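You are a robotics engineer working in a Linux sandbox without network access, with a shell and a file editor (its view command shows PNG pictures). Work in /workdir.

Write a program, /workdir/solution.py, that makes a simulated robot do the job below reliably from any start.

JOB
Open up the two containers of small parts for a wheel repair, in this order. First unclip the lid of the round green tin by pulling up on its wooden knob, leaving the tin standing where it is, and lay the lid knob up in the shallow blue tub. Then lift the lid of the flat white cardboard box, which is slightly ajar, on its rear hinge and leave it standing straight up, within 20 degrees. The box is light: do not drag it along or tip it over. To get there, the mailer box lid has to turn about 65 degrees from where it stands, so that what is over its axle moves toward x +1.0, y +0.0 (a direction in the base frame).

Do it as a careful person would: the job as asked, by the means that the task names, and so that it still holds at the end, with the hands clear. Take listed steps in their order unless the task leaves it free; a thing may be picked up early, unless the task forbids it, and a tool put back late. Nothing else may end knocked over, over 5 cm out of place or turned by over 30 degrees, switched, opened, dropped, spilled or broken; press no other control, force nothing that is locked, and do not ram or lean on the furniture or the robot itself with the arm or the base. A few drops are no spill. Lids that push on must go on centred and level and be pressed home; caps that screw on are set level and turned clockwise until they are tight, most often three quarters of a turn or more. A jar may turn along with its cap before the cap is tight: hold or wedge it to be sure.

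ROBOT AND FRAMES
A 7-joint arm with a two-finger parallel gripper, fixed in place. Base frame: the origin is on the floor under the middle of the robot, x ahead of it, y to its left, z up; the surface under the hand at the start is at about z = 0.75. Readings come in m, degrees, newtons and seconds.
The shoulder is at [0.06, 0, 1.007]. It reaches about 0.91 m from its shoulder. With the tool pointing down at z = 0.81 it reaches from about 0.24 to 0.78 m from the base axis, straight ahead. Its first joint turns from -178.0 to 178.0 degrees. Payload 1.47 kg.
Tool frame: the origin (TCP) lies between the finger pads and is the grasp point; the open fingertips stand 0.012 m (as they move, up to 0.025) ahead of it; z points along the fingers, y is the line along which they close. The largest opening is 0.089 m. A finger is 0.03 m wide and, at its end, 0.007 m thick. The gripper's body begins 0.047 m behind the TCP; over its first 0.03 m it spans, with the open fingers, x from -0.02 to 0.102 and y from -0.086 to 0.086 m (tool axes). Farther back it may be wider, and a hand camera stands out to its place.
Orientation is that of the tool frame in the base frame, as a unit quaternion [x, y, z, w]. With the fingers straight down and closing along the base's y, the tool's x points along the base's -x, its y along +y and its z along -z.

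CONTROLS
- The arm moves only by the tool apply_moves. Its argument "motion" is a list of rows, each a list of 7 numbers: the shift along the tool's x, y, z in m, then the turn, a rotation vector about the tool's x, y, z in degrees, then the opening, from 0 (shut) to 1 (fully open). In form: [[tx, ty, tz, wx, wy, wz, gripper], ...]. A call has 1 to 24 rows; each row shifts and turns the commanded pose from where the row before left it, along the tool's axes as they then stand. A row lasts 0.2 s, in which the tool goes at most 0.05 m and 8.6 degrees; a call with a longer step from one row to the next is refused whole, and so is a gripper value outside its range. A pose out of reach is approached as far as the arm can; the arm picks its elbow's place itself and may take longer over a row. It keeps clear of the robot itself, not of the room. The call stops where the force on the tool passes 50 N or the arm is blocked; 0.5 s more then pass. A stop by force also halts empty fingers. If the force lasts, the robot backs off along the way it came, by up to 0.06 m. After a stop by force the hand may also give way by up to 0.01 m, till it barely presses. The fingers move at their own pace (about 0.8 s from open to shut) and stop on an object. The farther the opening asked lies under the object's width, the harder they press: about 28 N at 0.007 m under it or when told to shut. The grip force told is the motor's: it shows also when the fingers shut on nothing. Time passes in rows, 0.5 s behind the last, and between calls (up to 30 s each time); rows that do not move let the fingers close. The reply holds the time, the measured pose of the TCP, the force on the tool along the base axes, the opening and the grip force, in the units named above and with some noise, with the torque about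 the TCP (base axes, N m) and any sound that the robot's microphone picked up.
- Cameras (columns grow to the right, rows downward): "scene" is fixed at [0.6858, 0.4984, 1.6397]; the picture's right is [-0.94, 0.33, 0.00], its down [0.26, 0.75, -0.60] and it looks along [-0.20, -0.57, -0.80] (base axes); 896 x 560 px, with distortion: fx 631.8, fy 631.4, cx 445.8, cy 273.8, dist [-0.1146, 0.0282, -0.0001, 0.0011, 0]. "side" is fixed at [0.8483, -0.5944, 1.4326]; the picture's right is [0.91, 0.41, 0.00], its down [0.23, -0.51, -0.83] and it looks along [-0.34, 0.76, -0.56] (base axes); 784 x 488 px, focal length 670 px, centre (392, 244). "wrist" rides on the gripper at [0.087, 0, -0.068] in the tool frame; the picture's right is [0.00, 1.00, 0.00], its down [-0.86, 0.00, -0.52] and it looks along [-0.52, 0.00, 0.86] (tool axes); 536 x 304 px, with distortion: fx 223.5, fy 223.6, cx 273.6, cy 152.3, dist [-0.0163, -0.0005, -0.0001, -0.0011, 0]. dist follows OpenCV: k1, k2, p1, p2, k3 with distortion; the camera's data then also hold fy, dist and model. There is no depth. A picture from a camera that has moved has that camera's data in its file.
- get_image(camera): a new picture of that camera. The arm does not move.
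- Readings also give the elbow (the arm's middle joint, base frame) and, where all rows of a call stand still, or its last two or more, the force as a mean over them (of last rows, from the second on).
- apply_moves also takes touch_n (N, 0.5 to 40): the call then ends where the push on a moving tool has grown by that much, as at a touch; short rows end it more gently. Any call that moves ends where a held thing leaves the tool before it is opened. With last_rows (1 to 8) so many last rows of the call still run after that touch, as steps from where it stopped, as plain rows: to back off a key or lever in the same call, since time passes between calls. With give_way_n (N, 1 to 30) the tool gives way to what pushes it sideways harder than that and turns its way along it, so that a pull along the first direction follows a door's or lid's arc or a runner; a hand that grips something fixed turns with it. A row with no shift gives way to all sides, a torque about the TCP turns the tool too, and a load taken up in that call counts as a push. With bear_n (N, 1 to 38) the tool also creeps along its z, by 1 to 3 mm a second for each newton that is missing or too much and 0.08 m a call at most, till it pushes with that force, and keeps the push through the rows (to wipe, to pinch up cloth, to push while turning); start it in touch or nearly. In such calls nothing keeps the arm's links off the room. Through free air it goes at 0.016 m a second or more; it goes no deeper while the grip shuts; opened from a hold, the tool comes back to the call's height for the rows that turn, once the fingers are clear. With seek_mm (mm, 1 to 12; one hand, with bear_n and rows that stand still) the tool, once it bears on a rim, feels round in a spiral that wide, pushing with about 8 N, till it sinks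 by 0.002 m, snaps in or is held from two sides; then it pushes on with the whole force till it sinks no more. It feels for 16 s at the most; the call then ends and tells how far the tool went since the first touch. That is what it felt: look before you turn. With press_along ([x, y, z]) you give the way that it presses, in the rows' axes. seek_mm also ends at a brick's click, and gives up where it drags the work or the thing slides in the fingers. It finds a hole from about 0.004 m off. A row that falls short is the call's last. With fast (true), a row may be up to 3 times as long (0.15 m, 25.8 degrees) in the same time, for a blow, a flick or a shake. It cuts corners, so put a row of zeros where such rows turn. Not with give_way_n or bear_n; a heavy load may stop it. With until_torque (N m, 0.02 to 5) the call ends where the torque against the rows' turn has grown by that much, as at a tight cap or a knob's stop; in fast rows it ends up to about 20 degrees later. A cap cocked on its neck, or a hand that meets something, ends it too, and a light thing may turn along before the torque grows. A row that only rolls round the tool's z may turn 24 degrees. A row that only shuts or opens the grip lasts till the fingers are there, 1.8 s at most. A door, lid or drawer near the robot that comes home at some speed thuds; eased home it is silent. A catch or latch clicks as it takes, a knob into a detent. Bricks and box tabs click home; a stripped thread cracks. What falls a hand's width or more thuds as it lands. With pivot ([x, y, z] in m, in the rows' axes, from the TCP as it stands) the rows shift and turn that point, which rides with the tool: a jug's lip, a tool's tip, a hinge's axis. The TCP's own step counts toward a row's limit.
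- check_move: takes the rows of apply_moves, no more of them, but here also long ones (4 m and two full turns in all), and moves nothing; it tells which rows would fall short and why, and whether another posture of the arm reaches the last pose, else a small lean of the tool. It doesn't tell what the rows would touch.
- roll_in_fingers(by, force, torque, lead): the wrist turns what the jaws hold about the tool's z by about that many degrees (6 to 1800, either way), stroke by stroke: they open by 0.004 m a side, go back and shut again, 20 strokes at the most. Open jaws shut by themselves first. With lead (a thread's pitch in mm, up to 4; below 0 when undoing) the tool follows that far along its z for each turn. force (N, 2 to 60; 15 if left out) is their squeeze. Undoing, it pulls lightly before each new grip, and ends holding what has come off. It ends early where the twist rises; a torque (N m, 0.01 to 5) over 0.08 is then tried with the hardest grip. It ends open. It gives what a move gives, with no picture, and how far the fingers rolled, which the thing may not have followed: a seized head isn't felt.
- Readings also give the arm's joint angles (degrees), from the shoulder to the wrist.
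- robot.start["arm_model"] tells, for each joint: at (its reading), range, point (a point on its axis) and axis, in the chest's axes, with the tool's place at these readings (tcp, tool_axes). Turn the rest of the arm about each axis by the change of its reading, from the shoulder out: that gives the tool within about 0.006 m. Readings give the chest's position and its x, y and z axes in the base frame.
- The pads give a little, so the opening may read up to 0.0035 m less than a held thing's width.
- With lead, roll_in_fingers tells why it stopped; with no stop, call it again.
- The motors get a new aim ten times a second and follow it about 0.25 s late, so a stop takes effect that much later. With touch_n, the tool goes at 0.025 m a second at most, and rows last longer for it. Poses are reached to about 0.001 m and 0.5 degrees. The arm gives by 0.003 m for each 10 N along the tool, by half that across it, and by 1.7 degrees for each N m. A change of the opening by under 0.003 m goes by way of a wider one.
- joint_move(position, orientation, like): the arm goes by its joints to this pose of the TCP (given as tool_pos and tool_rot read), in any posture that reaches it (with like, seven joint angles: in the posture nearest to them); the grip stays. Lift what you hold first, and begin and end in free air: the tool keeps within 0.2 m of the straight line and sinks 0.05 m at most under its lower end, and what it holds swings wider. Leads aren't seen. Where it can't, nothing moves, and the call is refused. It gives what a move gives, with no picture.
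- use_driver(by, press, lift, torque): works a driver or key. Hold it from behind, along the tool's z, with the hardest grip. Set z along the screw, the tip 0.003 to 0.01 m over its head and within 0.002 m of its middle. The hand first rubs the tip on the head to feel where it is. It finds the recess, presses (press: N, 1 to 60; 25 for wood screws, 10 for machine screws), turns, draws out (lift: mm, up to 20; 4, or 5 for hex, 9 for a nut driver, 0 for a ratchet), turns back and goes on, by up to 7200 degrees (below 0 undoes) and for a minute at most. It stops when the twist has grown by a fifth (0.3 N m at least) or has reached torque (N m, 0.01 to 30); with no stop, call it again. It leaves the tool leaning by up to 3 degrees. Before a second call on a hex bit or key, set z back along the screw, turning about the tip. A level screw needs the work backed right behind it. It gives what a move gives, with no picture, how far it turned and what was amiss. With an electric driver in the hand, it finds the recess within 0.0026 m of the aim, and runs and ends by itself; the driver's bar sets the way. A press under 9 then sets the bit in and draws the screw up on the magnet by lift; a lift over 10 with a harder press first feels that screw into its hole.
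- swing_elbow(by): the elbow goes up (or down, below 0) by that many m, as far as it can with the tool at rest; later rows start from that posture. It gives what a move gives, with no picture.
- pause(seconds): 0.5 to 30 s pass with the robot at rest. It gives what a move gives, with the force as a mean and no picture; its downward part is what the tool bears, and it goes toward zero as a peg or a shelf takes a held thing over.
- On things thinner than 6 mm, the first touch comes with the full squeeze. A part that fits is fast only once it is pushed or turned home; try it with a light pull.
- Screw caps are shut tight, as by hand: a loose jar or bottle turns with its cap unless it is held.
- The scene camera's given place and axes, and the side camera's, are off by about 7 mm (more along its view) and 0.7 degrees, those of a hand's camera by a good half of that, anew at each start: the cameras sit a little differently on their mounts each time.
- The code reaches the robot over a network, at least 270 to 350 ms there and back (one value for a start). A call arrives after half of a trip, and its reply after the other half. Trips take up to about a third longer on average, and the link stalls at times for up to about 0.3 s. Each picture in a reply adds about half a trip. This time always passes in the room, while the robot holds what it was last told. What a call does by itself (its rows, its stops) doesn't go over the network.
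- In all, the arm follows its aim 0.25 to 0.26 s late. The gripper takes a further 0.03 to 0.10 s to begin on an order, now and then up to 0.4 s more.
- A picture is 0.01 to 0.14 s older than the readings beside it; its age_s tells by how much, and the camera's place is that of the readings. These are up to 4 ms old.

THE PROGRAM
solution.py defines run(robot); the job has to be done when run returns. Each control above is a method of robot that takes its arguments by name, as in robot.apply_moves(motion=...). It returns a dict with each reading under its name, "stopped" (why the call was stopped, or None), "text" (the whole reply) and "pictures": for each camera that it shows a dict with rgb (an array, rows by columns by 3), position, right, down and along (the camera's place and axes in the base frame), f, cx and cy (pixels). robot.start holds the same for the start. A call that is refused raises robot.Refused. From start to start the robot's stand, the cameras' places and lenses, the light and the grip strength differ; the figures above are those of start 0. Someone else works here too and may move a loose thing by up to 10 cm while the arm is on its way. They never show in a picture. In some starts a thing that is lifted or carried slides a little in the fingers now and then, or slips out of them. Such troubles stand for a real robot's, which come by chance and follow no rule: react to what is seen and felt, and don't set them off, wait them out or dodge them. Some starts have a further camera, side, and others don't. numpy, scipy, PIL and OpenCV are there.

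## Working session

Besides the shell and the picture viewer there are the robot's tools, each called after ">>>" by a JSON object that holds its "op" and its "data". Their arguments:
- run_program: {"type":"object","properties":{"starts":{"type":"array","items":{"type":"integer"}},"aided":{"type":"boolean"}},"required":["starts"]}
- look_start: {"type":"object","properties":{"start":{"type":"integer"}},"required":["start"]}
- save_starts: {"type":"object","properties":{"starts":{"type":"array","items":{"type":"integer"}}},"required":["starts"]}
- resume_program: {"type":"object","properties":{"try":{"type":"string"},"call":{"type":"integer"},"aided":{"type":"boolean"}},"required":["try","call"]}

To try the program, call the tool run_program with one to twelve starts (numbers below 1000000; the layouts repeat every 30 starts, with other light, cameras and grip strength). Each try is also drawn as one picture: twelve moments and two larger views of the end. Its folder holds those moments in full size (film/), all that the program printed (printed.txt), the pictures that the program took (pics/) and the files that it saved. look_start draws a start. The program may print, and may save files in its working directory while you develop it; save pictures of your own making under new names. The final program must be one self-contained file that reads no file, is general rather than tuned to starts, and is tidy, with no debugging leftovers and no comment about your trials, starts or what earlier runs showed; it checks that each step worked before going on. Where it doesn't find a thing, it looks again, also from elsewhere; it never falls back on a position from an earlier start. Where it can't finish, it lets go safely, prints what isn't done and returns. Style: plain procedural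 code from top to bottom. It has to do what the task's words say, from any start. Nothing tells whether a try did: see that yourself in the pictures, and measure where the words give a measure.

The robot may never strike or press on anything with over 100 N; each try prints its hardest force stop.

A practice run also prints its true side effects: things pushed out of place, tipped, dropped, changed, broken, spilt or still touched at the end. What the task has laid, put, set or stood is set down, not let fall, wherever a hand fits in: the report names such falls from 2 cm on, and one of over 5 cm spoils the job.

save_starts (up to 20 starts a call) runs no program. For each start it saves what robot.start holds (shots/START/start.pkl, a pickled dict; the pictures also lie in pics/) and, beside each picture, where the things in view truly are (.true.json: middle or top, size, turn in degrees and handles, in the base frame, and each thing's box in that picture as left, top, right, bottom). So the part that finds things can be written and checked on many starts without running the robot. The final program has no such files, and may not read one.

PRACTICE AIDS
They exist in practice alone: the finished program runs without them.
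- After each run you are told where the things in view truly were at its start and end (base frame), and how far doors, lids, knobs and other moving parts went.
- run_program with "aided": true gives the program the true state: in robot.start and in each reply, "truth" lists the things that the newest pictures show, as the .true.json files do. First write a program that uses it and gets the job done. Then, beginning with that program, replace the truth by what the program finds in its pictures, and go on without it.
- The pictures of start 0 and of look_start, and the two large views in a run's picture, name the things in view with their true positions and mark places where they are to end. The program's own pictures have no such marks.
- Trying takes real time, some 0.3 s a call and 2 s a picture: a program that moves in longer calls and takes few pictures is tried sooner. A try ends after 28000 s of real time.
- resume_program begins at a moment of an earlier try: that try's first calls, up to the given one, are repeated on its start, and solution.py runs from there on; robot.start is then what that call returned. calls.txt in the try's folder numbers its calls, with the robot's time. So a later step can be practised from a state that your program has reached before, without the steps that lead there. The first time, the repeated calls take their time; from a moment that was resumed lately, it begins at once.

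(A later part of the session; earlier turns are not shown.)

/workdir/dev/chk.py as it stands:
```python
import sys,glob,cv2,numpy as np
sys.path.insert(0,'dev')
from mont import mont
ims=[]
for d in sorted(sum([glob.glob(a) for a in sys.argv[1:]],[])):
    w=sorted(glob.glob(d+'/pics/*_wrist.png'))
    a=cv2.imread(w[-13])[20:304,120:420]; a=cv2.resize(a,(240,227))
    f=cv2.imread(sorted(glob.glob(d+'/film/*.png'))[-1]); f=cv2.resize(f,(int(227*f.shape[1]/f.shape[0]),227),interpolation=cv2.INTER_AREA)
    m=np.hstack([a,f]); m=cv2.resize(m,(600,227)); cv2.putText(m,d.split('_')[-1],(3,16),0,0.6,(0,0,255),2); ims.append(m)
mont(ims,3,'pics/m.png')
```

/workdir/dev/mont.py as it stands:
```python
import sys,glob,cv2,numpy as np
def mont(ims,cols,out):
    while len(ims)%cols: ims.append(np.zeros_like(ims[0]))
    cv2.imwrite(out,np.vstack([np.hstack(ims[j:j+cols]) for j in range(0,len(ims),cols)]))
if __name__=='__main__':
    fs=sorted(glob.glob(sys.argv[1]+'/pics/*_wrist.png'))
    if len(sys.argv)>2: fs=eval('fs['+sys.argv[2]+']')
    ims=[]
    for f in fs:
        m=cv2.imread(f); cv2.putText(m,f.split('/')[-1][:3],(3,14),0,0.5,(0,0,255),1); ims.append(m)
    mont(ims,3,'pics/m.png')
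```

View /workdir/pics/m.png

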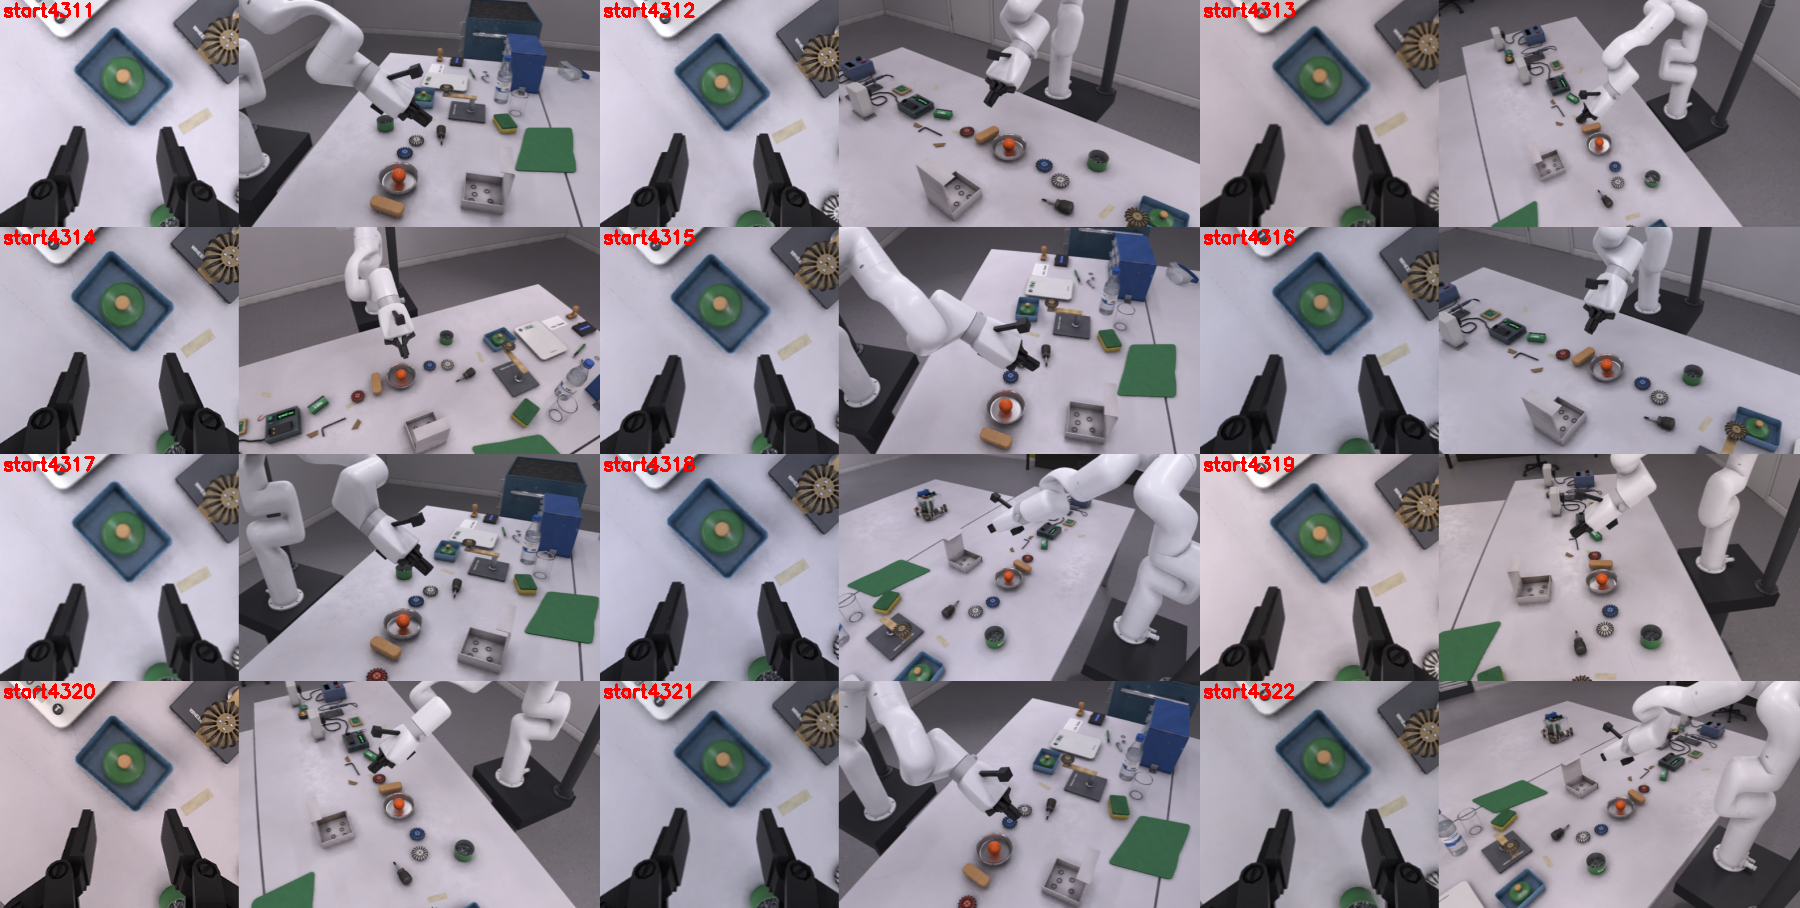

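>>> {"op": "run_program", "data": {"starts": [77703,581554,9005,250026,63037,811808,33339,402010,720011,15012,999013,123464]}}

```text
start 77703: the program ran to its end; ended at 125 s after 70 calls; force stops 0; side effects: none; picture: runs/020_start77703/film.png
truly, at the start (base frame, m): screw tin middle [0.4, 0.3, 0.77], turned -90.0 degrees; mailer box lid middle [0.765, 0.031, 0.812], turned to 25.0 degrees (shut 0.0, open 170.0); lid middle [0.4, 0.3, 0.798], turned -90.0 degrees; white spare wheel middle [0.535, 0.24, 0.758], turned -90.0 degrees; blue spare wheel middle [0.51, 0.165, 0.758], turned -90.0 degrees; stubby screwdriver middle [0.62, 0.28, 0.766], turned -80.0 degrees; brown spare wheel middle [0.61, 0.48, 0.857], turned -90.0 degrees; orange ball middle [0.525, 0.03, 0.785], turned -90.0 degrees; parts dish middle [0.525, 0.03, 0.767], turned -90.0 degrees; stand arm middle [0.661, 0.48, 0.826], turned to 0.0 degrees (shut 0.0, open 90.0); sponge tub middle [0.505, 0.535, 0.767], turned -86.0 degrees; wheel brush middle [0.52, -0.075, 0.767], turned -10.0 degrees
truly, at the end (base frame, m): screw tin middle [0.399, 0.301, 0.77], turned -90.0 degrees; mailer box lid middle [0.829, 0.031, 0.855], turned to 91.7 degrees (shut 0.0, open 170.0); orange ball middle [0.525, 0.03, 0.785], turned -90.0 degrees; parts dish middle [0.525, 0.03, 0.767], turned -90.0 degrees; wheel brush middle [0.52, -0.075, 0.767], turned -10.0 degrees; blue spare wheel middle [0.51, 0.165, 0.758], turned -90.0 degrees; o-ring middle [0.744, 0.007, 0.753], turned -90.0 degrees; o-ring middle [0.747, 0.06, 0.753], turned -90.0 degrees; o-ring middle [0.752, 0.032, 0.753], turned -90.0 degrees; mailer box middle [0.773, 0.031, 0.767], turned -90.0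 degrees; o-ring middle [0.787, 0.05, 0.753], turned -90.0 degrees; red spare wheel middle [0.54, -0.16, 0.758], turned -90.0 degrees; o-ring middle [0.797, 0.015, 0.753], turned -90.0 degrees; white spare wheel middle [0.535, 0.24, 0.758], turned -90.0 degrees; wood offcut middle [0.653, -0.19, 0.751], turned -50.0 degrees; stubby screwdriver middle [0.62, 0.28, 0.766], turned -80.0 degrees
truly, parts that move: mailer box lid turns from 0 (shut) to 170 (open) degrees: 25 at the start, 25 to 91.7 on the way, 91.7 at the end; stand arm turns from 0 (shut) to 90 (open) degrees: 0 at the start, 0 to 0 on the way, 0 at the end; charger start button slides from 0 (shut) to 2 (open) mm: -0 at the start, -0 to -0 on the way, -0 at the end; bench scale tare button slides from 0 (shut) to 2 (open) mm: -0 at the start, -0 to -0 on the way, -0 at the end
Done: lay the tin's lid in the tub.
Done: stand the box's lid upright.

start 581554: the program ran to its end; ended at 122 s after 69 calls; force stops 0; side effects: none; picture: runs/020_start581554/film.png
truly, at the start (base frame, m): screw tin middle [0.45, 0.25, 0.77], turned -90.0 degrees; mailer box lid middle [0.815, -0.019, 0.812], turned to 25.0 degrees (shut 0.0, open 170.0); lid middle [0.45, 0.25, 0.798], turned -90.0 degrees; blue spare wheel middle [0.56, 0.115, 0.758], turned -90.0 degrees; orange ball middle [0.575, -0.02, 0.785], turned -90.0 degrees; white spare wheel middle [0.585, 0.19, 0.758], turned -90.0 degrees; parts dish middle [0.575, -0.02, 0.767], turned -90.0 degrees
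truly, at the end (base frame, m): screw tin middle [0.449, 0.251, 0.77], turned -90.0 degrees; mailer box lid middle [0.877, -0.019, 0.855], turned to 90.2 degrees (shut 0.0, open 170.0); orange ball middle [0.575, -0.02, 0.785], turned -90.0 degrees; parts dish middle [0.575, -0.02, 0.767], turned -90.0 degrees; wheel brush middle [0.57, -0.125, 0.767], turned -10.0 degrees; blue spare wheel middle [0.56, 0.115, 0.758], turned -90.0 degrees; o-ring middle [0.793, -0.042, 0.753], turned -90.0 degrees; o-ring middle [0.797, 0.011, 0.753], turned -90.0 degrees; o-ring middle [0.802, -0.018, 0.753], turned -90.0 degrees; mailer box middle [0.823, -0.019, 0.767], turned -90.0 degrees; red spare wheel middle [0.59, -0.21, 0.758], turned -90.0 degrees; o-ring middle [0.837, 0.0, 0.753], turned -90.0 degrees; o-ring middle [0.846, -0.035, 0.753], turned -90.0 degrees; white spare wheel middle [0.585, 0.19, 0.758], turned -90.0 degrees; wood offcut middle [0.703, -0.24, 0.751], turned -50.0 degrees; stubby screwdriver middle [0.67, 0.23, 0.766], turned -80.0 degrees
truly, parts that move: mailer box lid turns from 0 (shut) to 170 (open) degrees: 25 at the start, 25 to 90.2 on the way, 90.2 at the end; charger start button slides from 0 (shut) to 2 (open) mm: -0 at the start, -0 to -0 on the way, -0 at the end; stand arm turns from 0 (shut) to 90 (open) degrees: 0 at the start, 0 to 0 on the way, 0 at the end; bench scale tare button slides from 0 (shut) to 2 (open) mm: -0 at the start, -0 to -0 on the way, -0 at the end
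Done: lay the tin's lid in the tub.
Done: stand the box's lid upright.

start 9005: the program ran to its end; ended at 128 s after 70 calls; force stops 0; side effects: none; picture: runs/020_start9005/film.png
truly, at the start (base frame, m): screw tin middle [0.45, 0.3, 0.77], turned -90.0 degrees; mailer box lid middle [0.815, 0.031, 0.812], turned to 25.0 degrees (shut 0.0, open 170.0); lid middle [0.45, 0.3, 0.798], turned -90.0 degrees; brown spare wheel middle [0.66, 0.48, 0.857], turned -90.0 degrees; white spare wheel middle [0.585, 0.24, 0.758], turned -90.0 degrees; blue spare wheel middle [0.56, 0.165, 0.758], turned -90.0 degrees; sponge tub middle [0.555, 0.535, 0.767], turned -86.0 degrees; stubby screwdriver middle [0.67, 0.28, 0.766], turned -80.0 degrees; stand arm middle [0.711, 0.48, 0.826], turned to 0.0 degrees (shut 0.0, open 90.0)
truly, at the end (base frame, m): screw tin middle [0.45, 0.3, 0.77], turned -90.0 degrees; mailer box lid middle [0.879, 0.031, 0.855], turned to 91.7 degrees (shut 0.0, open 170.0); orange ball middle [0.575, 0.03, 0.785], turned -90.0 degrees; parts dish middle [0.575, 0.03, 0.767], turned -90.0 degrees; wheel brush middle [0.57, -0.075, 0.767], turned -10.0 degrees; o-ring middle [0.794, 0.007, 0.753], turned -90.0 degrees; blue spare wheel middle [0.56, 0.165, 0.758], turned -90.0 degrees; o-ring middle [0.797, 0.06, 0.753], turned -90.0 degrees; o-ring middle [0.802, 0.032, 0.753], turned -90.0 degrees; mailer box middle [0.823, 0.031, 0.767], turned -90.0 degrees; red spare wheel middle [0.59, -0.16, 0.758], turned -90.0 degrees; o-ring middle [0.837, 0.05, 0.753], turned -90.0 degrees; o-ring middle [0.847, 0.015, 0.753], turned -90.0 degrees; white spare wheel middle [0.585, 0.24, 0.758], turned -90.0 degrees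; wood offcut middle [0.703, -0.19, 0.751], turned -50.0 degrees; stubby screwdriver middle [0.67, 0.28, 0.766], turned -80.0 degrees
truly, parts that move: mailer box lid turns from 0 (shut) to 170 (open) degrees: 25 at the start, 25 to 91.7 on the way, 91.7 at the end; stand arm turns from 0 (shut) to 90 (open) degrees: 0 at the start, 0 to 0 on the way, 0 at the end; charger start button slides from 0 (shut) to 2 (open) mm: -0 at the start, -0 to -0 on the way, -0 at the end; bench scale tare button slides from 0 (shut) to 2 (open) mm: -0 at the start, -0 to -0 on the way, -0 at the end
Done: lay the tin's lid in the tub.
Done: stand the box's lid upright.

start 250026: the program ran to its end; ended at 130 s after 73 calls; force stops 0; side effects: none; picture: runs/020_start250026/film.png
truly, at the start (base frame, m): screw tin middle [0.4, 0.35, 0.77], turned -90.0 degrees; mailer box lid middle [0.765, 0.081, 0.812], turned to 25.0 degrees (shut 0.0, open 170.0); lid middle [0.4, 0.35, 0.798], turned -90.0 degrees; blue spare wheel middle [0.51, 0.215, 0.758], turned -90.0 degrees; orange ball middle [0.525, 0.08, 0.785], turned -90.0 degrees; white spare wheel middle [0.535, 0.29, 0.758], turned -90.0 degrees; parts dish middle [0.525, 0.08, 0.767], turned -90.0 degrees; stubby screwdriver middle [0.62, 0.33, 0.766], turned -80.0 degrees; wheel brush middle [0.52, -0.025, 0.767], turned -10.0 degrees; brown spare wheel middle [0.61, 0.53, 0.857], turned -90.0 degrees
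truly, at the end (base frame, m): screw tin middle [0.399, 0.351, 0.77], turned -90.0 degrees; mailer box lid middle [0.83, 0.081, 0.855], turned to 92.2 degrees (shut 0.0, open 170.0); orange ball middle [0.525, 0.08, 0.785], turned -90.0 degrees; parts dish middle [0.525, 0.08, 0.767], turned -90.0 degrees; wheel brush middle [0.52, -0.025, 0.767], turned -10.0 degrees; blue spare wheel middle [0.51, 0.215, 0.758], turned -90.0 degrees; o-ring middle [0.744, 0.057, 0.753], turned -90.0 degrees; o-ring middle [0.747, 0.11, 0.753], turned -90.0 degrees; o-ring middle [0.752, 0.082, 0.753], turned -90.0 degrees; mailer box middle [0.773, 0.081, 0.767], turned -90.0 degrees; red spare wheel middle [0.54, -0.11, 0.758], turned -90.0 degrees; o-ring middle [0.787, 0.1, 0.753], turned -90.0 degrees; o-ring middle [0.797, 0.065, 0.753], turned -90.0 degrees; white spare wheel middle [0.535, 0.29, 0.758], turned -90.0 degrees; wood offcut middle [0.653, -0.14, 0.751], turned -50.0 degrees; stubby screwdriver middle [0.62, 0.33, 0.766], turned -80.0 degrees
truly, parts that move: mailer box lid turns from 0 (shut) to 170 (open) degrees: 25 at the start, 25 to 92.2 on the way, 92.2 at the end; charger start button slides from 0 (shut) to 2 (open) mm: -0 at the start, -0 to -0 on the way, -0 at the end; stand arm turns from 0 (shut) to 90 (open) degrees: 0 at the start, 0 to 0 on the way, 0 at the end; bench scale tare button slides from 0 (shut) to 2 (open) mm: -0 at the start, -0 to -0 on the way, -0 at the end
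Done: lay the tin's lid in the tub.
Done: stand the box's lid upright.

start 63037: the program ran to its end; ended at 128 s after 70 calls; force stops 0; side effects: none; picture: runs/020_start63037/film.png
truly, at the start (base frame, m): screw tin middle [0.4, 0.3, 0.77], turned -90.0 degrees; mailer box lid middle [0.765, 0.031, 0.812], turned to 25.0 degrees (shut 0.0, open 170.0); lid middle [0.4, 0.3, 0.798], turned -90.0 degrees; white spare wheel middle [0.535, 0.24, 0.758], turned -90.0 degrees; blue spare wheel middle [0.51, 0.165, 0.758], turned -90.0 degrees; brown spare wheel middle [0.61, 0.48, 0.857], turned -90.0 degrees; stubby screwdriver middle [0.62, 0.28, 0.766], turned -80.0 degrees; orange ball middle [0.525, 0.03, 0.785], turned -90.0 degrees
truly, at the end (base frame, m): screw tin middle [0.4, 0.3, 0.77], turned -90.0 degrees; mailer box lid middle [0.829, 0.031, 0.855], turned to 92.0 degrees (shut 0.0, open 170.0); orange ball middle [0.525, 0.03, 0.785], turned -90.0 degrees; parts dish middle [0.525, 0.03, 0.767], turned -90.0 degrees; wheel brush middle [0.52, -0.075, 0.767], turned -10.0 degrees; blue spare wheel middle [0.51, 0.165, 0.758], turned -90.0 degrees; o-ring middle [0.743, 0.007, 0.753], turned -90.0 degrees; o-ring middle [0.747, 0.06, 0.753], turned -90.0 degrees; o-ring middle [0.752, 0.032, 0.753], turned -90.0 degrees; mailer box middle [0.773, 0.031, 0.767], turned -90.0 degrees; red spare wheel middle [0.54, -0.16, 0.758], turned -90.0 degrees; o-ring middle [0.787, 0.05, 0.753], turned -90.0 degrees; o-ring middle [0.796, 0.015, 0.753], turned -90.0 degrees; white spare wheel middle [0.535, 0.24, 0.758], turned -90.0 degrees; wood offcut middle [0.653, -0.19, 0.751], turned -50.0 degrees; stubby screwdriver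 middle [0.62, 0.28, 0.766], turned -80.0 degrees
truly, parts that move: mailer box lid turns from 0 (shut) to 170 (open) degrees: 25 at the start, 25 to 92 on the way, 92 at the end; charger start button slides from 0 (shut) to 2 (open) mm: -0 at the start, -0 to -0 on the way, -0 at the end; stand arm turns from 0 (shut) to 90 (open) degrees: 0 at the start, 0 to 0 on the way, 0 at the end; bench scale tare button slides from 0 (shut) to 2 (open) mm: -0 at the start, -0 to -0 on the way, -0 at the end
Done: lay the tin's lid in the tub.
Done: stand the box's lid upright.

start 811808: the program ran to its end; ended at 127 s after 72 calls; force stops 0; side effects: none; picture: runs/020_start811808/film.png
truly, at the start (base frame, m): screw tin middle [0.45, 0.25, 0.77], turned -90.0 degrees; mailer box lid middle [0.815, -0.019, 0.812], turned to 25.0 degrees (shut 0.0, open 170.0); lid middle [0.45, 0.25, 0.798], turned -90.0 degrees; brown spare wheel middle [0.66, 0.43, 0.857], turned -90.0 degrees; white spare wheel middle [0.585, 0.19, 0.758], turned -90.0 degrees; blue spare wheel middle [0.56, 0.115, 0.758], turned -90.0 degrees; stubby screwdriver middle [0.67, 0.23, 0.766], turned -80.0 degrees; stand arm middle [0.711, 0.43, 0.826], turned to 0.0 degrees (shut 0.0, open 90.0); orange ball middle [0.575, -0.02, 0.785], turned -90.0 degrees; sponge tub middle [0.555, 0.485, 0.767], turned -86.0 degrees; parts dish middle [0.575, -0.02, 0.767], turned -90.0 degrees
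truly, at the end (base frame, m): screw tin middle [0.449, 0.25, 0.77], turned -90.0 degrees; mailer box lid middle [0.878, -0.019, 0.855], turned to 91.2 degrees (shut 0.0, open 170.0); orange ball middle [0.575, -0.02, 0.785], turned -90.0 degrees; parts dish middle [0.575, -0.02, 0.767], turned -90.0 degrees; wheel brush middle [0.57, -0.125, 0.767], turned -10.0 degrees; blue spare wheel middle [0.56, 0.115, 0.758], turned -90.0 degrees; o-ring middle [0.793, -0.043, 0.753], turned -90.0 degrees; o-ring middle [0.796, 0.01, 0.753], turned -90.0 degrees; o-ring middle [0.801, -0.018, 0.753], turned -90.0 degrees; mailer box middle [0.823, -0.019, 0.767], turned -90.0 degrees; red spare wheel middle [0.59, -0.21, 0.758], turned -90.0 degrees; o-ring middle [0.836, 0.0, 0.753], turned -90.0 degrees; o-ring middle [0.846, -0.035, 0.753], turned -90.0 degrees; white spare wheel middle [0.585, 0.19, 0.758], turned -90.0 degrees; wood offcut middle [0.703, -0.24, 0.751], turned -50.0 degrees; stubby screwdriver middle [0.67, 0.23, 0.766], turned -80.0 degrees
truly, parts that move: mailer box lid turns from 0 (shut) to 170 (open) degrees: 25 at the start, 25 to 91.2 on the way, 91.2 at the end; stand arm turns from 0 (shut) to 90 (open) degrees: 0 at the start, 0 to 0 on the way, 0 at the end; charger start button slides from 0 (shut) to 2 (open) mm: -0 at the start, -0 to -0 on the way, -0 at the end; bench scale tare button slides from 0 (shut) to 2 (open) mm: -0 at the start, -0 to -0 on the way, -0 at the end
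Done: lay the tin's lid in the tub.
Done: stand the box's lid upright.

start 33339: the program ran to its end; ended at 127 s after 68 calls; force stops 0; side effects: none; picture: runs/020_start33339/film.png
truly, at the start (base frame, m): screw tin middle [0.45, 0.3, 0.77], turned -90.0 degrees; mailer box lid middle [0.815, 0.031, 0.812], turned to 25.0 degrees (shut 0.0, open 170.0); orange ball middle [0.575, 0.03, 0.785], turned -90.0 degrees; wheel brush middle [0.57, -0.075, 0.767], turned -10.0 degrees; parts dish middle [0.575, 0.03, 0.767], turned -90.0 degrees; red spare wheel middle [0.59, -0.16, 0.758], turned -90.0 degrees; blue spare wheel middle [0.56, 0.165, 0.758], turned -90.0 degrees
truly, at the end (base frame, m): screw tin middle [0.451, 0.299, 0.77], turned -90.0 degrees; mailer box lid middle [0.879, 0.031, 0.855], turned to 91.2 degrees (shut 0.0, open 170.0); orange ball middle [0.575, 0.03, 0.785], turned -90.0 degrees; parts dish middle [0.575, 0.03, 0.767], turned -90.0 degrees; wheel brush middle [0.57, -0.075, 0.767], turned -10.0 degrees; blue spare wheel middle [0.56, 0.165, 0.758], turned -90.0 degrees; o-ring middle [0.794, 0.007, 0.753], turned -90.0 degrees; o-ring middle [0.797, 0.06, 0.753], turned -90.0 degrees; o-ring middle [0.802, 0.032, 0.753], turned -90.0 degrees; mailer box middle [0.823, 0.031, 0.767], turned -90.0 degrees; red spare wheel middle [0.59, -0.16, 0.758], turned -90.0 degrees; o-ring middle [0.837, 0.05, 0.753], turned -90.0 degrees; o-ring middle [0.847, 0.015, 0.753], turned -90.0 degrees; white spare wheel middle [0.585, 0.24, 0.758], turned -90.0 degrees; wood offcut middle [0.703, -0.19, 0.751], turned -50.0 degrees; stubby screwdriver middle [0.67, 0.28, 0.766], turned -80.0 degrees
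truly, parts that move: mailer box lid turns from 0 (shut) to 170 (open) degrees: 25 at the start, 25 to 91.2 on the way, 91.2 at the end; charger start button slides from 0 (shut) to 2 (open) mm: -0 at the start, -0 to -0 on the way, -0 at the end; stand arm turns from 0 (shut) to 90 (open) degrees: 0 at the start, 0 to 0 on the way, 0 at the end; bench scale tare button slides from 0 (shut) to 2 (open) mm: -0 at the start, -0 to -0 on the way, -0 at the end
Done: lay the tin's lid in the tub.
Done: stand the box's lid upright.

start 402010: the program ran to its end; ended at 131 s after 70 calls; force stops 0; side effects: none; picture: runs/020_start402010/film.png
truly, at the start (base frame, m): screw tin middle [0.4, 0.35, 0.77], turned -90.0 degrees; mailer box lid middle [0.765, 0.081, 0.812], turned to 25.0 degrees (shut 0.0, open 170.0); lid middle [0.4, 0.35, 0.798], turned -90.0 degrees; blue spare wheel middle [0.51, 0.215, 0.758], turned -90.0 degrees; white spare wheel middle [0.535, 0.29, 0.758], turned -90.0 degrees; orange ball middle [0.525, 0.08, 0.785], turned -90.0 degrees; parts dish middle [0.525, 0.08, 0.767], turned -90.0 degrees; stubby screwdriver middle [0.62, 0.33, 0.766], turned -80.0 degrees; brown spare wheel middle [0.61, 0.53, 0.857], turned -90.0 degrees; wheel brush middle [0.52, -0.025, 0.767], turned -10.0 degrees
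truly, at the end (base frame, m): screw tin middle [0.401, 0.349, 0.77], turned -90.0 degrees; mailer box lid middle [0.828, 0.081, 0.855], turned to 91.9 degrees (shut 0.0, open 170.0); orange ball middle [0.525, 0.08, 0.785], turned -90.0 degrees; parts dish middle [0.525, 0.08, 0.767], turned -90.0 degrees; wheel brush middle [0.52, -0.025, 0.767], turned -10.0 degrees; blue spare wheel middle [0.51, 0.215, 0.758], turned -90.0 degrees; o-ring middle [0.743, 0.057, 0.753], turned -90.0 degrees; o-ring middle [0.746, 0.11, 0.753], turned -90.0 degrees; o-ring middle [0.751, 0.082, 0.753], turned -90.0 degrees; mailer box middle [0.772, 0.081, 0.767], turned -90.0 degrees; red spare wheel middle [0.54, -0.11, 0.758], turned -90.0 degrees; o-ring middle [0.786, 0.1, 0.753], turned -90.0 degrees; o-ring middle [0.796, 0.065, 0.753], turned -90.0 degrees; white spare wheel middle [0.535, 0.29, 0.758], turned -90.0 degrees; wood offcut middle [0.653, -0.14, 0.751], turned -50.0 degrees; stubby screwdriver middle [0.62, 0.33, 0.766], turned -80.0 degrees
truly, parts that move: mailer box lid turns from 0 (shut) to 170 (open) degrees: 25 at the start, 25 to 91.9 on the way, 91.9 at the end; charger start button slides from 0 (shut) to 2 (open) mm: -0 at the start, -0 to -0 on the way, -0 at the end; stand arm turns from 0 (shut) to 90 (open) degrees: 0 at the start, 0 to 0 on the way, 0 at the end; bench scale tare button slides from 0 (shut) to 2 (open) mm: -0 at the start, -0 to -0 on the way, -0 at the end
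Done: lay the tin's lid in the tub.
Done: stand the box's lid upright.

start 720011: the program ran to its end; ended at 128 s after 73 calls; force stops 0; side effects: none; picture: runs/020_start720011/film.png
truly, at the start (base frame, m): screw tin middle [0.4, 0.3, 0.77], turned -90.0 degrees; mailer box lid middle [0.765, 0.031, 0.812], turned to 25.0 degrees (shut 0.0, open 170.0); wheel brush middle [0.52, -0.075, 0.767], turned -10.0 degrees; orange ball middle [0.525, 0.03, 0.785], turned -90.0 degrees; parts dish middle [0.525, 0.03, 0.767], turned -90.0 degrees; red spare wheel middle [0.54, -0.16, 0.758], turned -90.0 degrees
truly, at the end (base frame, m): screw tin middle [0.401, 0.3, 0.77], turned -90.0 degrees; mailer box lid middle [0.828, 0.031, 0.855], turned to 90.9 degrees (shut 0.0, open 170.0); orange ball middle [0.525, 0.03, 0.785], turned -90.0 degrees; parts dish middle [0.525, 0.03, 0.767], turned -90.0 degrees; wheel brush middle [0.52, -0.075, 0.767], turned -10.0 degrees; blue spare wheel middle [0.51, 0.165, 0.758], turned -90.0 degrees; o-ring middle [0.743, 0.007, 0.753], turned -90.0 degrees; o-ring middle [0.747, 0.06, 0.753], turned -90.0 degrees; o-ring middle [0.751, 0.032, 0.753], turned -90.0 degrees; mailer box middle [0.773, 0.031, 0.767], turned -90.0 degrees; red spare wheel middle [0.54, -0.16, 0.758], turned -90.0 degrees; o-ring middle [0.786, 0.05, 0.753], turned -90.0 degrees; o-ring middle [0.796, 0.015, 0.753], turned -90.0 degrees; white spare wheel middle [0.535, 0.24, 0.758], turned -90.0 degrees; wood offcut middle [0.653, -0.19, 0.751], turned -50.0 degrees; stubby screwdriver middle [0.62, 0.28, 0.766], turned -80.0 degrees
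truly, parts that move: mailer box lid turns from 0 (shut) to 170 (open) degrees: 25 at the start, 25 to 90.9 on the way, 90.9 at the end; charger start button slides from 0 (shut) to 2 (open) mm: -0 at the start, -0 to -0 on the way, -0 at the end; stand arm turns from 0 (shut) to 90 (open) degrees: 0 at the start, 0 to 0 on the way, 0 at the end; bench scale tare button slides from 0 (shut) to 2 (open) mm: -0 at the start, -0 to -0 on the way, -0 at the end
Done: lay the tin's lid in the tub.
Done: stand the box's lid upright.

start 15012: the program ran to its end; ended at 126 s after 68 calls; force stops 0; side effects: none; picture: runs/020_start15012/film.png
truly, at the start (base frame, m): screw tin middle [0.45, 0.25, 0.77], turned -90.0 degrees; mailer box lid middle [0.815, -0.019, 0.812], turned to 25.0 degrees (shut 0.0, open 170.0); orange ball middle [0.575, -0.02, 0.785], turned -90.0 degrees; lid middle [0.45, 0.25, 0.798], turned -90.0 degrees; parts dish middle [0.575, -0.02, 0.767], turned -90.0 degrees; blue spare wheel middle [0.56, 0.115, 0.758], turned -90.0 degrees; wheel brush middle [0.57, -0.125, 0.767], turned -10.0 degrees; white spare wheel middle [0.585, 0.19, 0.758], turned -90.0 degrees; red spare wheel middle [0.59, -0.21, 0.758], turned -90.0 degrees
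truly, at the end (base frame, m): screw tin middle [0.449, 0.252, 0.77], turned -91.0 degrees; mailer box lid middle [0.879, -0.019, 0.855], turned to 91.7 degrees (shut 0.0, open 170.0); orange ball middle [0.575, -0.02, 0.785], turned -90.0 degrees; parts dish middle [0.575, -0.02, 0.767], turned -90.0 degrees; wheel brush middle [0.57, -0.125, 0.767], turned -10.0 degrees; blue spare wheel middle [0.56, 0.115, 0.758], turned -90.0 degrees; o-ring middle [0.794, -0.043, 0.753], turned -90.0 degrees; o-ring middle [0.797, 0.01, 0.753], turned -90.0 degrees; o-ring middle [0.802, -0.018, 0.753], turned -90.0 degrees; mailer box middle [0.823, -0.019, 0.767], turned -90.0 degrees; red spare wheel middle [0.59, -0.21, 0.758], turned -90.0 degrees; o-ring middle [0.837, 0.0, 0.753], turned -90.0 degrees; o-ring middle [0.847, -0.035, 0.753], turned -90.0 degrees; white spare wheel middle [0.585, 0.19, 0.758], turned -90.0 degrees; wood offcut middle [0.703, -0.24, 0.751], turned -50.0 degrees; stubby screwdriver middle [0.67, 0.23, 0.766], turned -80.0 degrees
truly, parts that move: mailer box lid turns from 0 (shut) to 170 (open) degrees: 25 at the start, 25 to 91.7 on the way, 91.7 at the end; charger start button slides from 0 (shut) to 2 (open) mm: -0 at the start, -0 to -0 on the way, -0 at the end; stand arm turns from 0 (shut) to 90 (open) degrees: 0 at the start, 0 to 0 on the way, 0 at the end; bench scale tare button slides from 0 (shut) to 2 (open) mm: -0 at the start, -0 to -0 on the way, -0 at the end
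Done: lay the tin's lid in the tub.
Done: stand the box's lid upright.

start 999013: the program ran to its end; ended at 129 s after 73 calls; force stops 0; side effects: none; picture: runs/020_start999013/film.png
truly, at the start (base frame, m): screw tin middle [0.45, 0.3, 0.77], turned -90.0 degrees; mailer box lid middle [0.815, 0.031, 0.812], turned to 25.0 degrees (shut 0.0, open 170.0); lid middle [0.45, 0.3, 0.798], turned -90.0 degrees; white spare wheel middle [0.585, 0.24, 0.758], turned -90.0 degrees; blue spare wheel middle [0.56, 0.165, 0.758], turned -90.0 degrees; brown spare wheel middle [0.66, 0.48, 0.857], turned -90.0 degrees; stubby screwdriver middle [0.67, 0.28, 0.766], turned -80.0 degrees; orange ball middle [0.575, 0.03, 0.785], turned -90.0 degrees
truly, at the end (base frame, m): screw tin middle [0.45, 0.3, 0.77], turned -90.0 degrees; mailer box lid middle [0.878, 0.031, 0.855], turned to 90.8 degrees (shut 0.0, open 170.0); orange ball middle [0.575, 0.03, 0.785], turned -90.0 degrees; parts dish middle [0.575, 0.03, 0.767], turned -90.0 degrees; wheel brush middle [0.57, -0.075, 0.767], turned -10.0 degrees; blue spare wheel middle [0.56, 0.165, 0.758], turned -90.0 degrees; o-ring middle [0.794, 0.007, 0.753], turned -90.0 degrees; o-ring middle [0.797, 0.06, 0.753], turned -90.0 degrees; o-ring middle [0.802, 0.032, 0.753], turned -90.0 degrees; mailer box middle [0.823, 0.031, 0.767], turned -90.0 degrees; red spare wheel middle [0.59, -0.16, 0.758], turned -90.0 degrees; o-ring middle [0.837, 0.05, 0.753], turned -90.0 degrees; o-ring middle [0.847, 0.015, 0.753], turned -90.0 degrees; white spare wheel middle [0.585, 0.24, 0.758], turned -90.0 degrees; wood offcut middle [0.703, -0.19, 0.751], turned -50.0 degrees; stubby screwdriver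 middle [0.67, 0.28, 0.766], turned -80.0 degrees
truly, parts that move: mailer box lid turns from 0 (shut) to 170 (open) degrees: 25 at the start, 25 to 90.8 on the way, 90.8 at the end; charger start button slides from 0 (shut) to 2 (open) mm: -0 at the start, -0 to -0 on the way, -0 at the end; stand arm turns from 0 (shut) to 90 (open) degrees: 0 at the start, 0 to 0 on the way, 0 at the end; bench scale tare button slides from 0 (shut) to 2 (open) mm: -0 at the start, -0 to -0 on the way, -0 at the end
Done: lay the tin's lid in the tub.
Done: stand the box's lid upright.

start 123464: the program ran to its end; ended at 122 s after 70 calls; force stops 0; side effects: none; picture: runs/020_start123464/film.png
truly, at the start (base frame, m): screw tin middle [0.4, 0.35, 0.77], turned -90.0 degrees; mailer box lid middle [0.765, 0.081, 0.812], turned to 25.0 degrees (shut 0.0, open 170.0); spare battery pack middle [0.525, -0.265, 0.763], turned -66.0 degrees; red spare wheel middle [0.54, -0.11, 0.758], turned -90.0 degrees; charger start button middle [0.533, -0.439, 0.785], slid to -0.0 (shut 0.0, open 0.002); pack charger middle [0.562, -0.4, 0.774], turned -90.0 degrees; wheel brush middle [0.52, -0.025, 0.767], turned -10.0 degrees; hex key middle [0.63, -0.22, 0.752], turned -85.0 degrees; wood offcut middle [0.631, -0.303, 0.751], turned -90.0 degrees; wood offcut middle [0.653, -0.14, 0.751], turned -50.0 degrees; motor lead middle [0.491, -0.493, 0.751], turned -65.0 degrees; orange ball middle [0.525, 0.08, 0.785], turned -90.0 degrees; parts dish middle [0.525, 0.08, 0.767], turned -90.0 degrees
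truly, at the end (base frame, m): screw tin middle [0.401, 0.349, 0.77], turned -90.0 degrees; mailer box lid middle [0.828, 0.081, 0.855], turned to 90.7 degrees (shut 0.0, open 170.0); orange ball middle [0.525, 0.08, 0.785], turned -90.0 degrees; parts dish middle [0.525, 0.08, 0.767], turned -90.0 degrees; wheel brush middle [0.52, -0.025, 0.767], turned -10.0 degrees; blue spare wheel middle [0.51, 0.215, 0.758], turned -90.0 degrees; o-ring middle [0.743, 0.057, 0.753], turned -90.0 degrees; o-ring middle [0.746, 0.11, 0.753], turned -90.0 degrees; o-ring middle [0.751, 0.082, 0.753], turned -90.0 degrees; mailer box middle [0.773, 0.081, 0.767], turned -90.0 degrees; red spare wheel middle [0.54, -0.11, 0.758], turned -90.0 degrees; o-ring middle [0.786, 0.1, 0.753], turned -90.0 degrees; o-ring middle [0.796, 0.065, 0.753], turned -90.0 degrees; white spare wheel middle [0.535, 0.29, 0.758], turned -90.0 degrees; wood offcut middle [0.653, -0.14, 0.751], turned -50.0 degrees; stubby screwdriver middle [0.62, 0.33, 0.766], turned -80.0 degrees
truly, parts that move: mailer box lid turns from 0 (shut) to 170 (open) degrees: 25 at the start, 25 to 90.7 on the way, 90.7 at the end; charger start button slides from 0 (shut) to 2 (open) mm: -0 at the start, -0 to -0 on the way, -0 at the end; stand arm turns from 0 (shut) to 90 (open) degrees: 0 at the start, 0 to 0 on the way, 0 at the end; bench scale tare button slides from 0 (shut) to 2 (open) mm: -0 at the start, -0 to -0 on the way, -0 at the end
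Done: lay the tin's lid in the tub.
Done: stand the box's lid upright.
```

```bash
cd /workdir && python3 dev/chk.py 'runs/020*'; for d in runs/019* runs/020*; do echo -n "$(ls $d/pics/*_wrist.png | wc -l) "; done; echo; cmp solution.py runs/020_start9005/solution.py && echo same; grep -n -E "open\(|pickle|truth|import " solution.py
```

```text
23 23 23 24 24 23 23 24 23 23 23 23 23 23 23 23 23 23 23 23 23 23 23 23 
same
5:import cv2
6:import numpy as np
7:from scipy.optimize import least_squares
8:from scipy.spatial.transform import Rotation
```

View /workdir/pics/m.png

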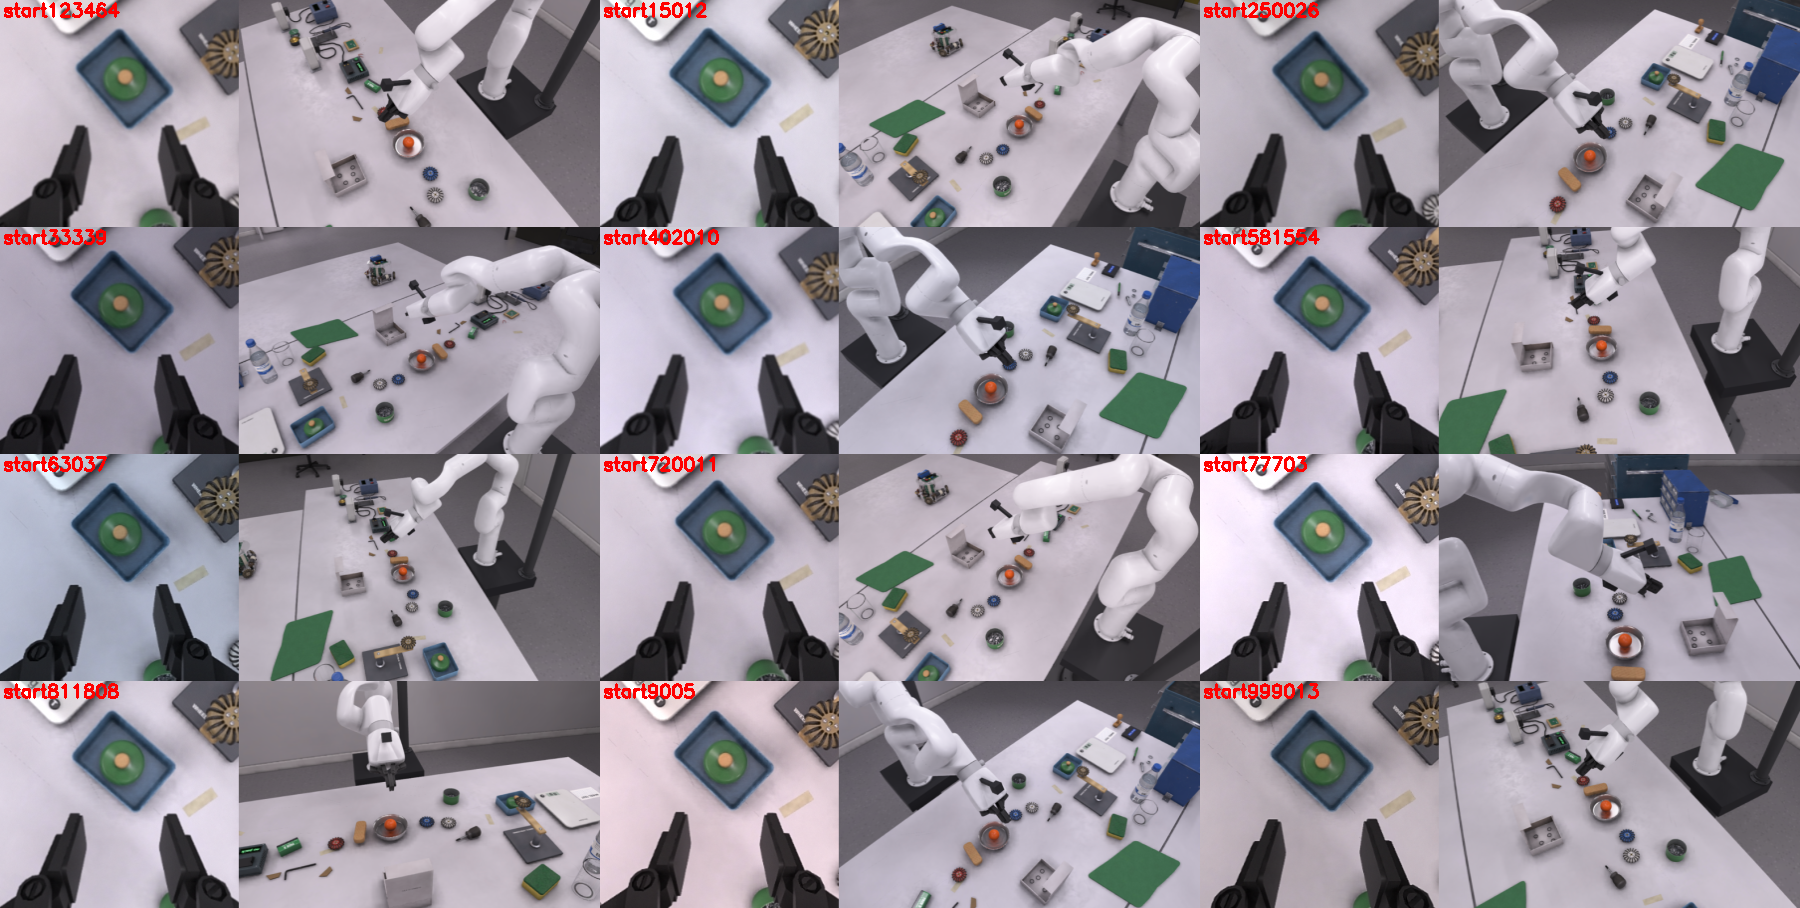

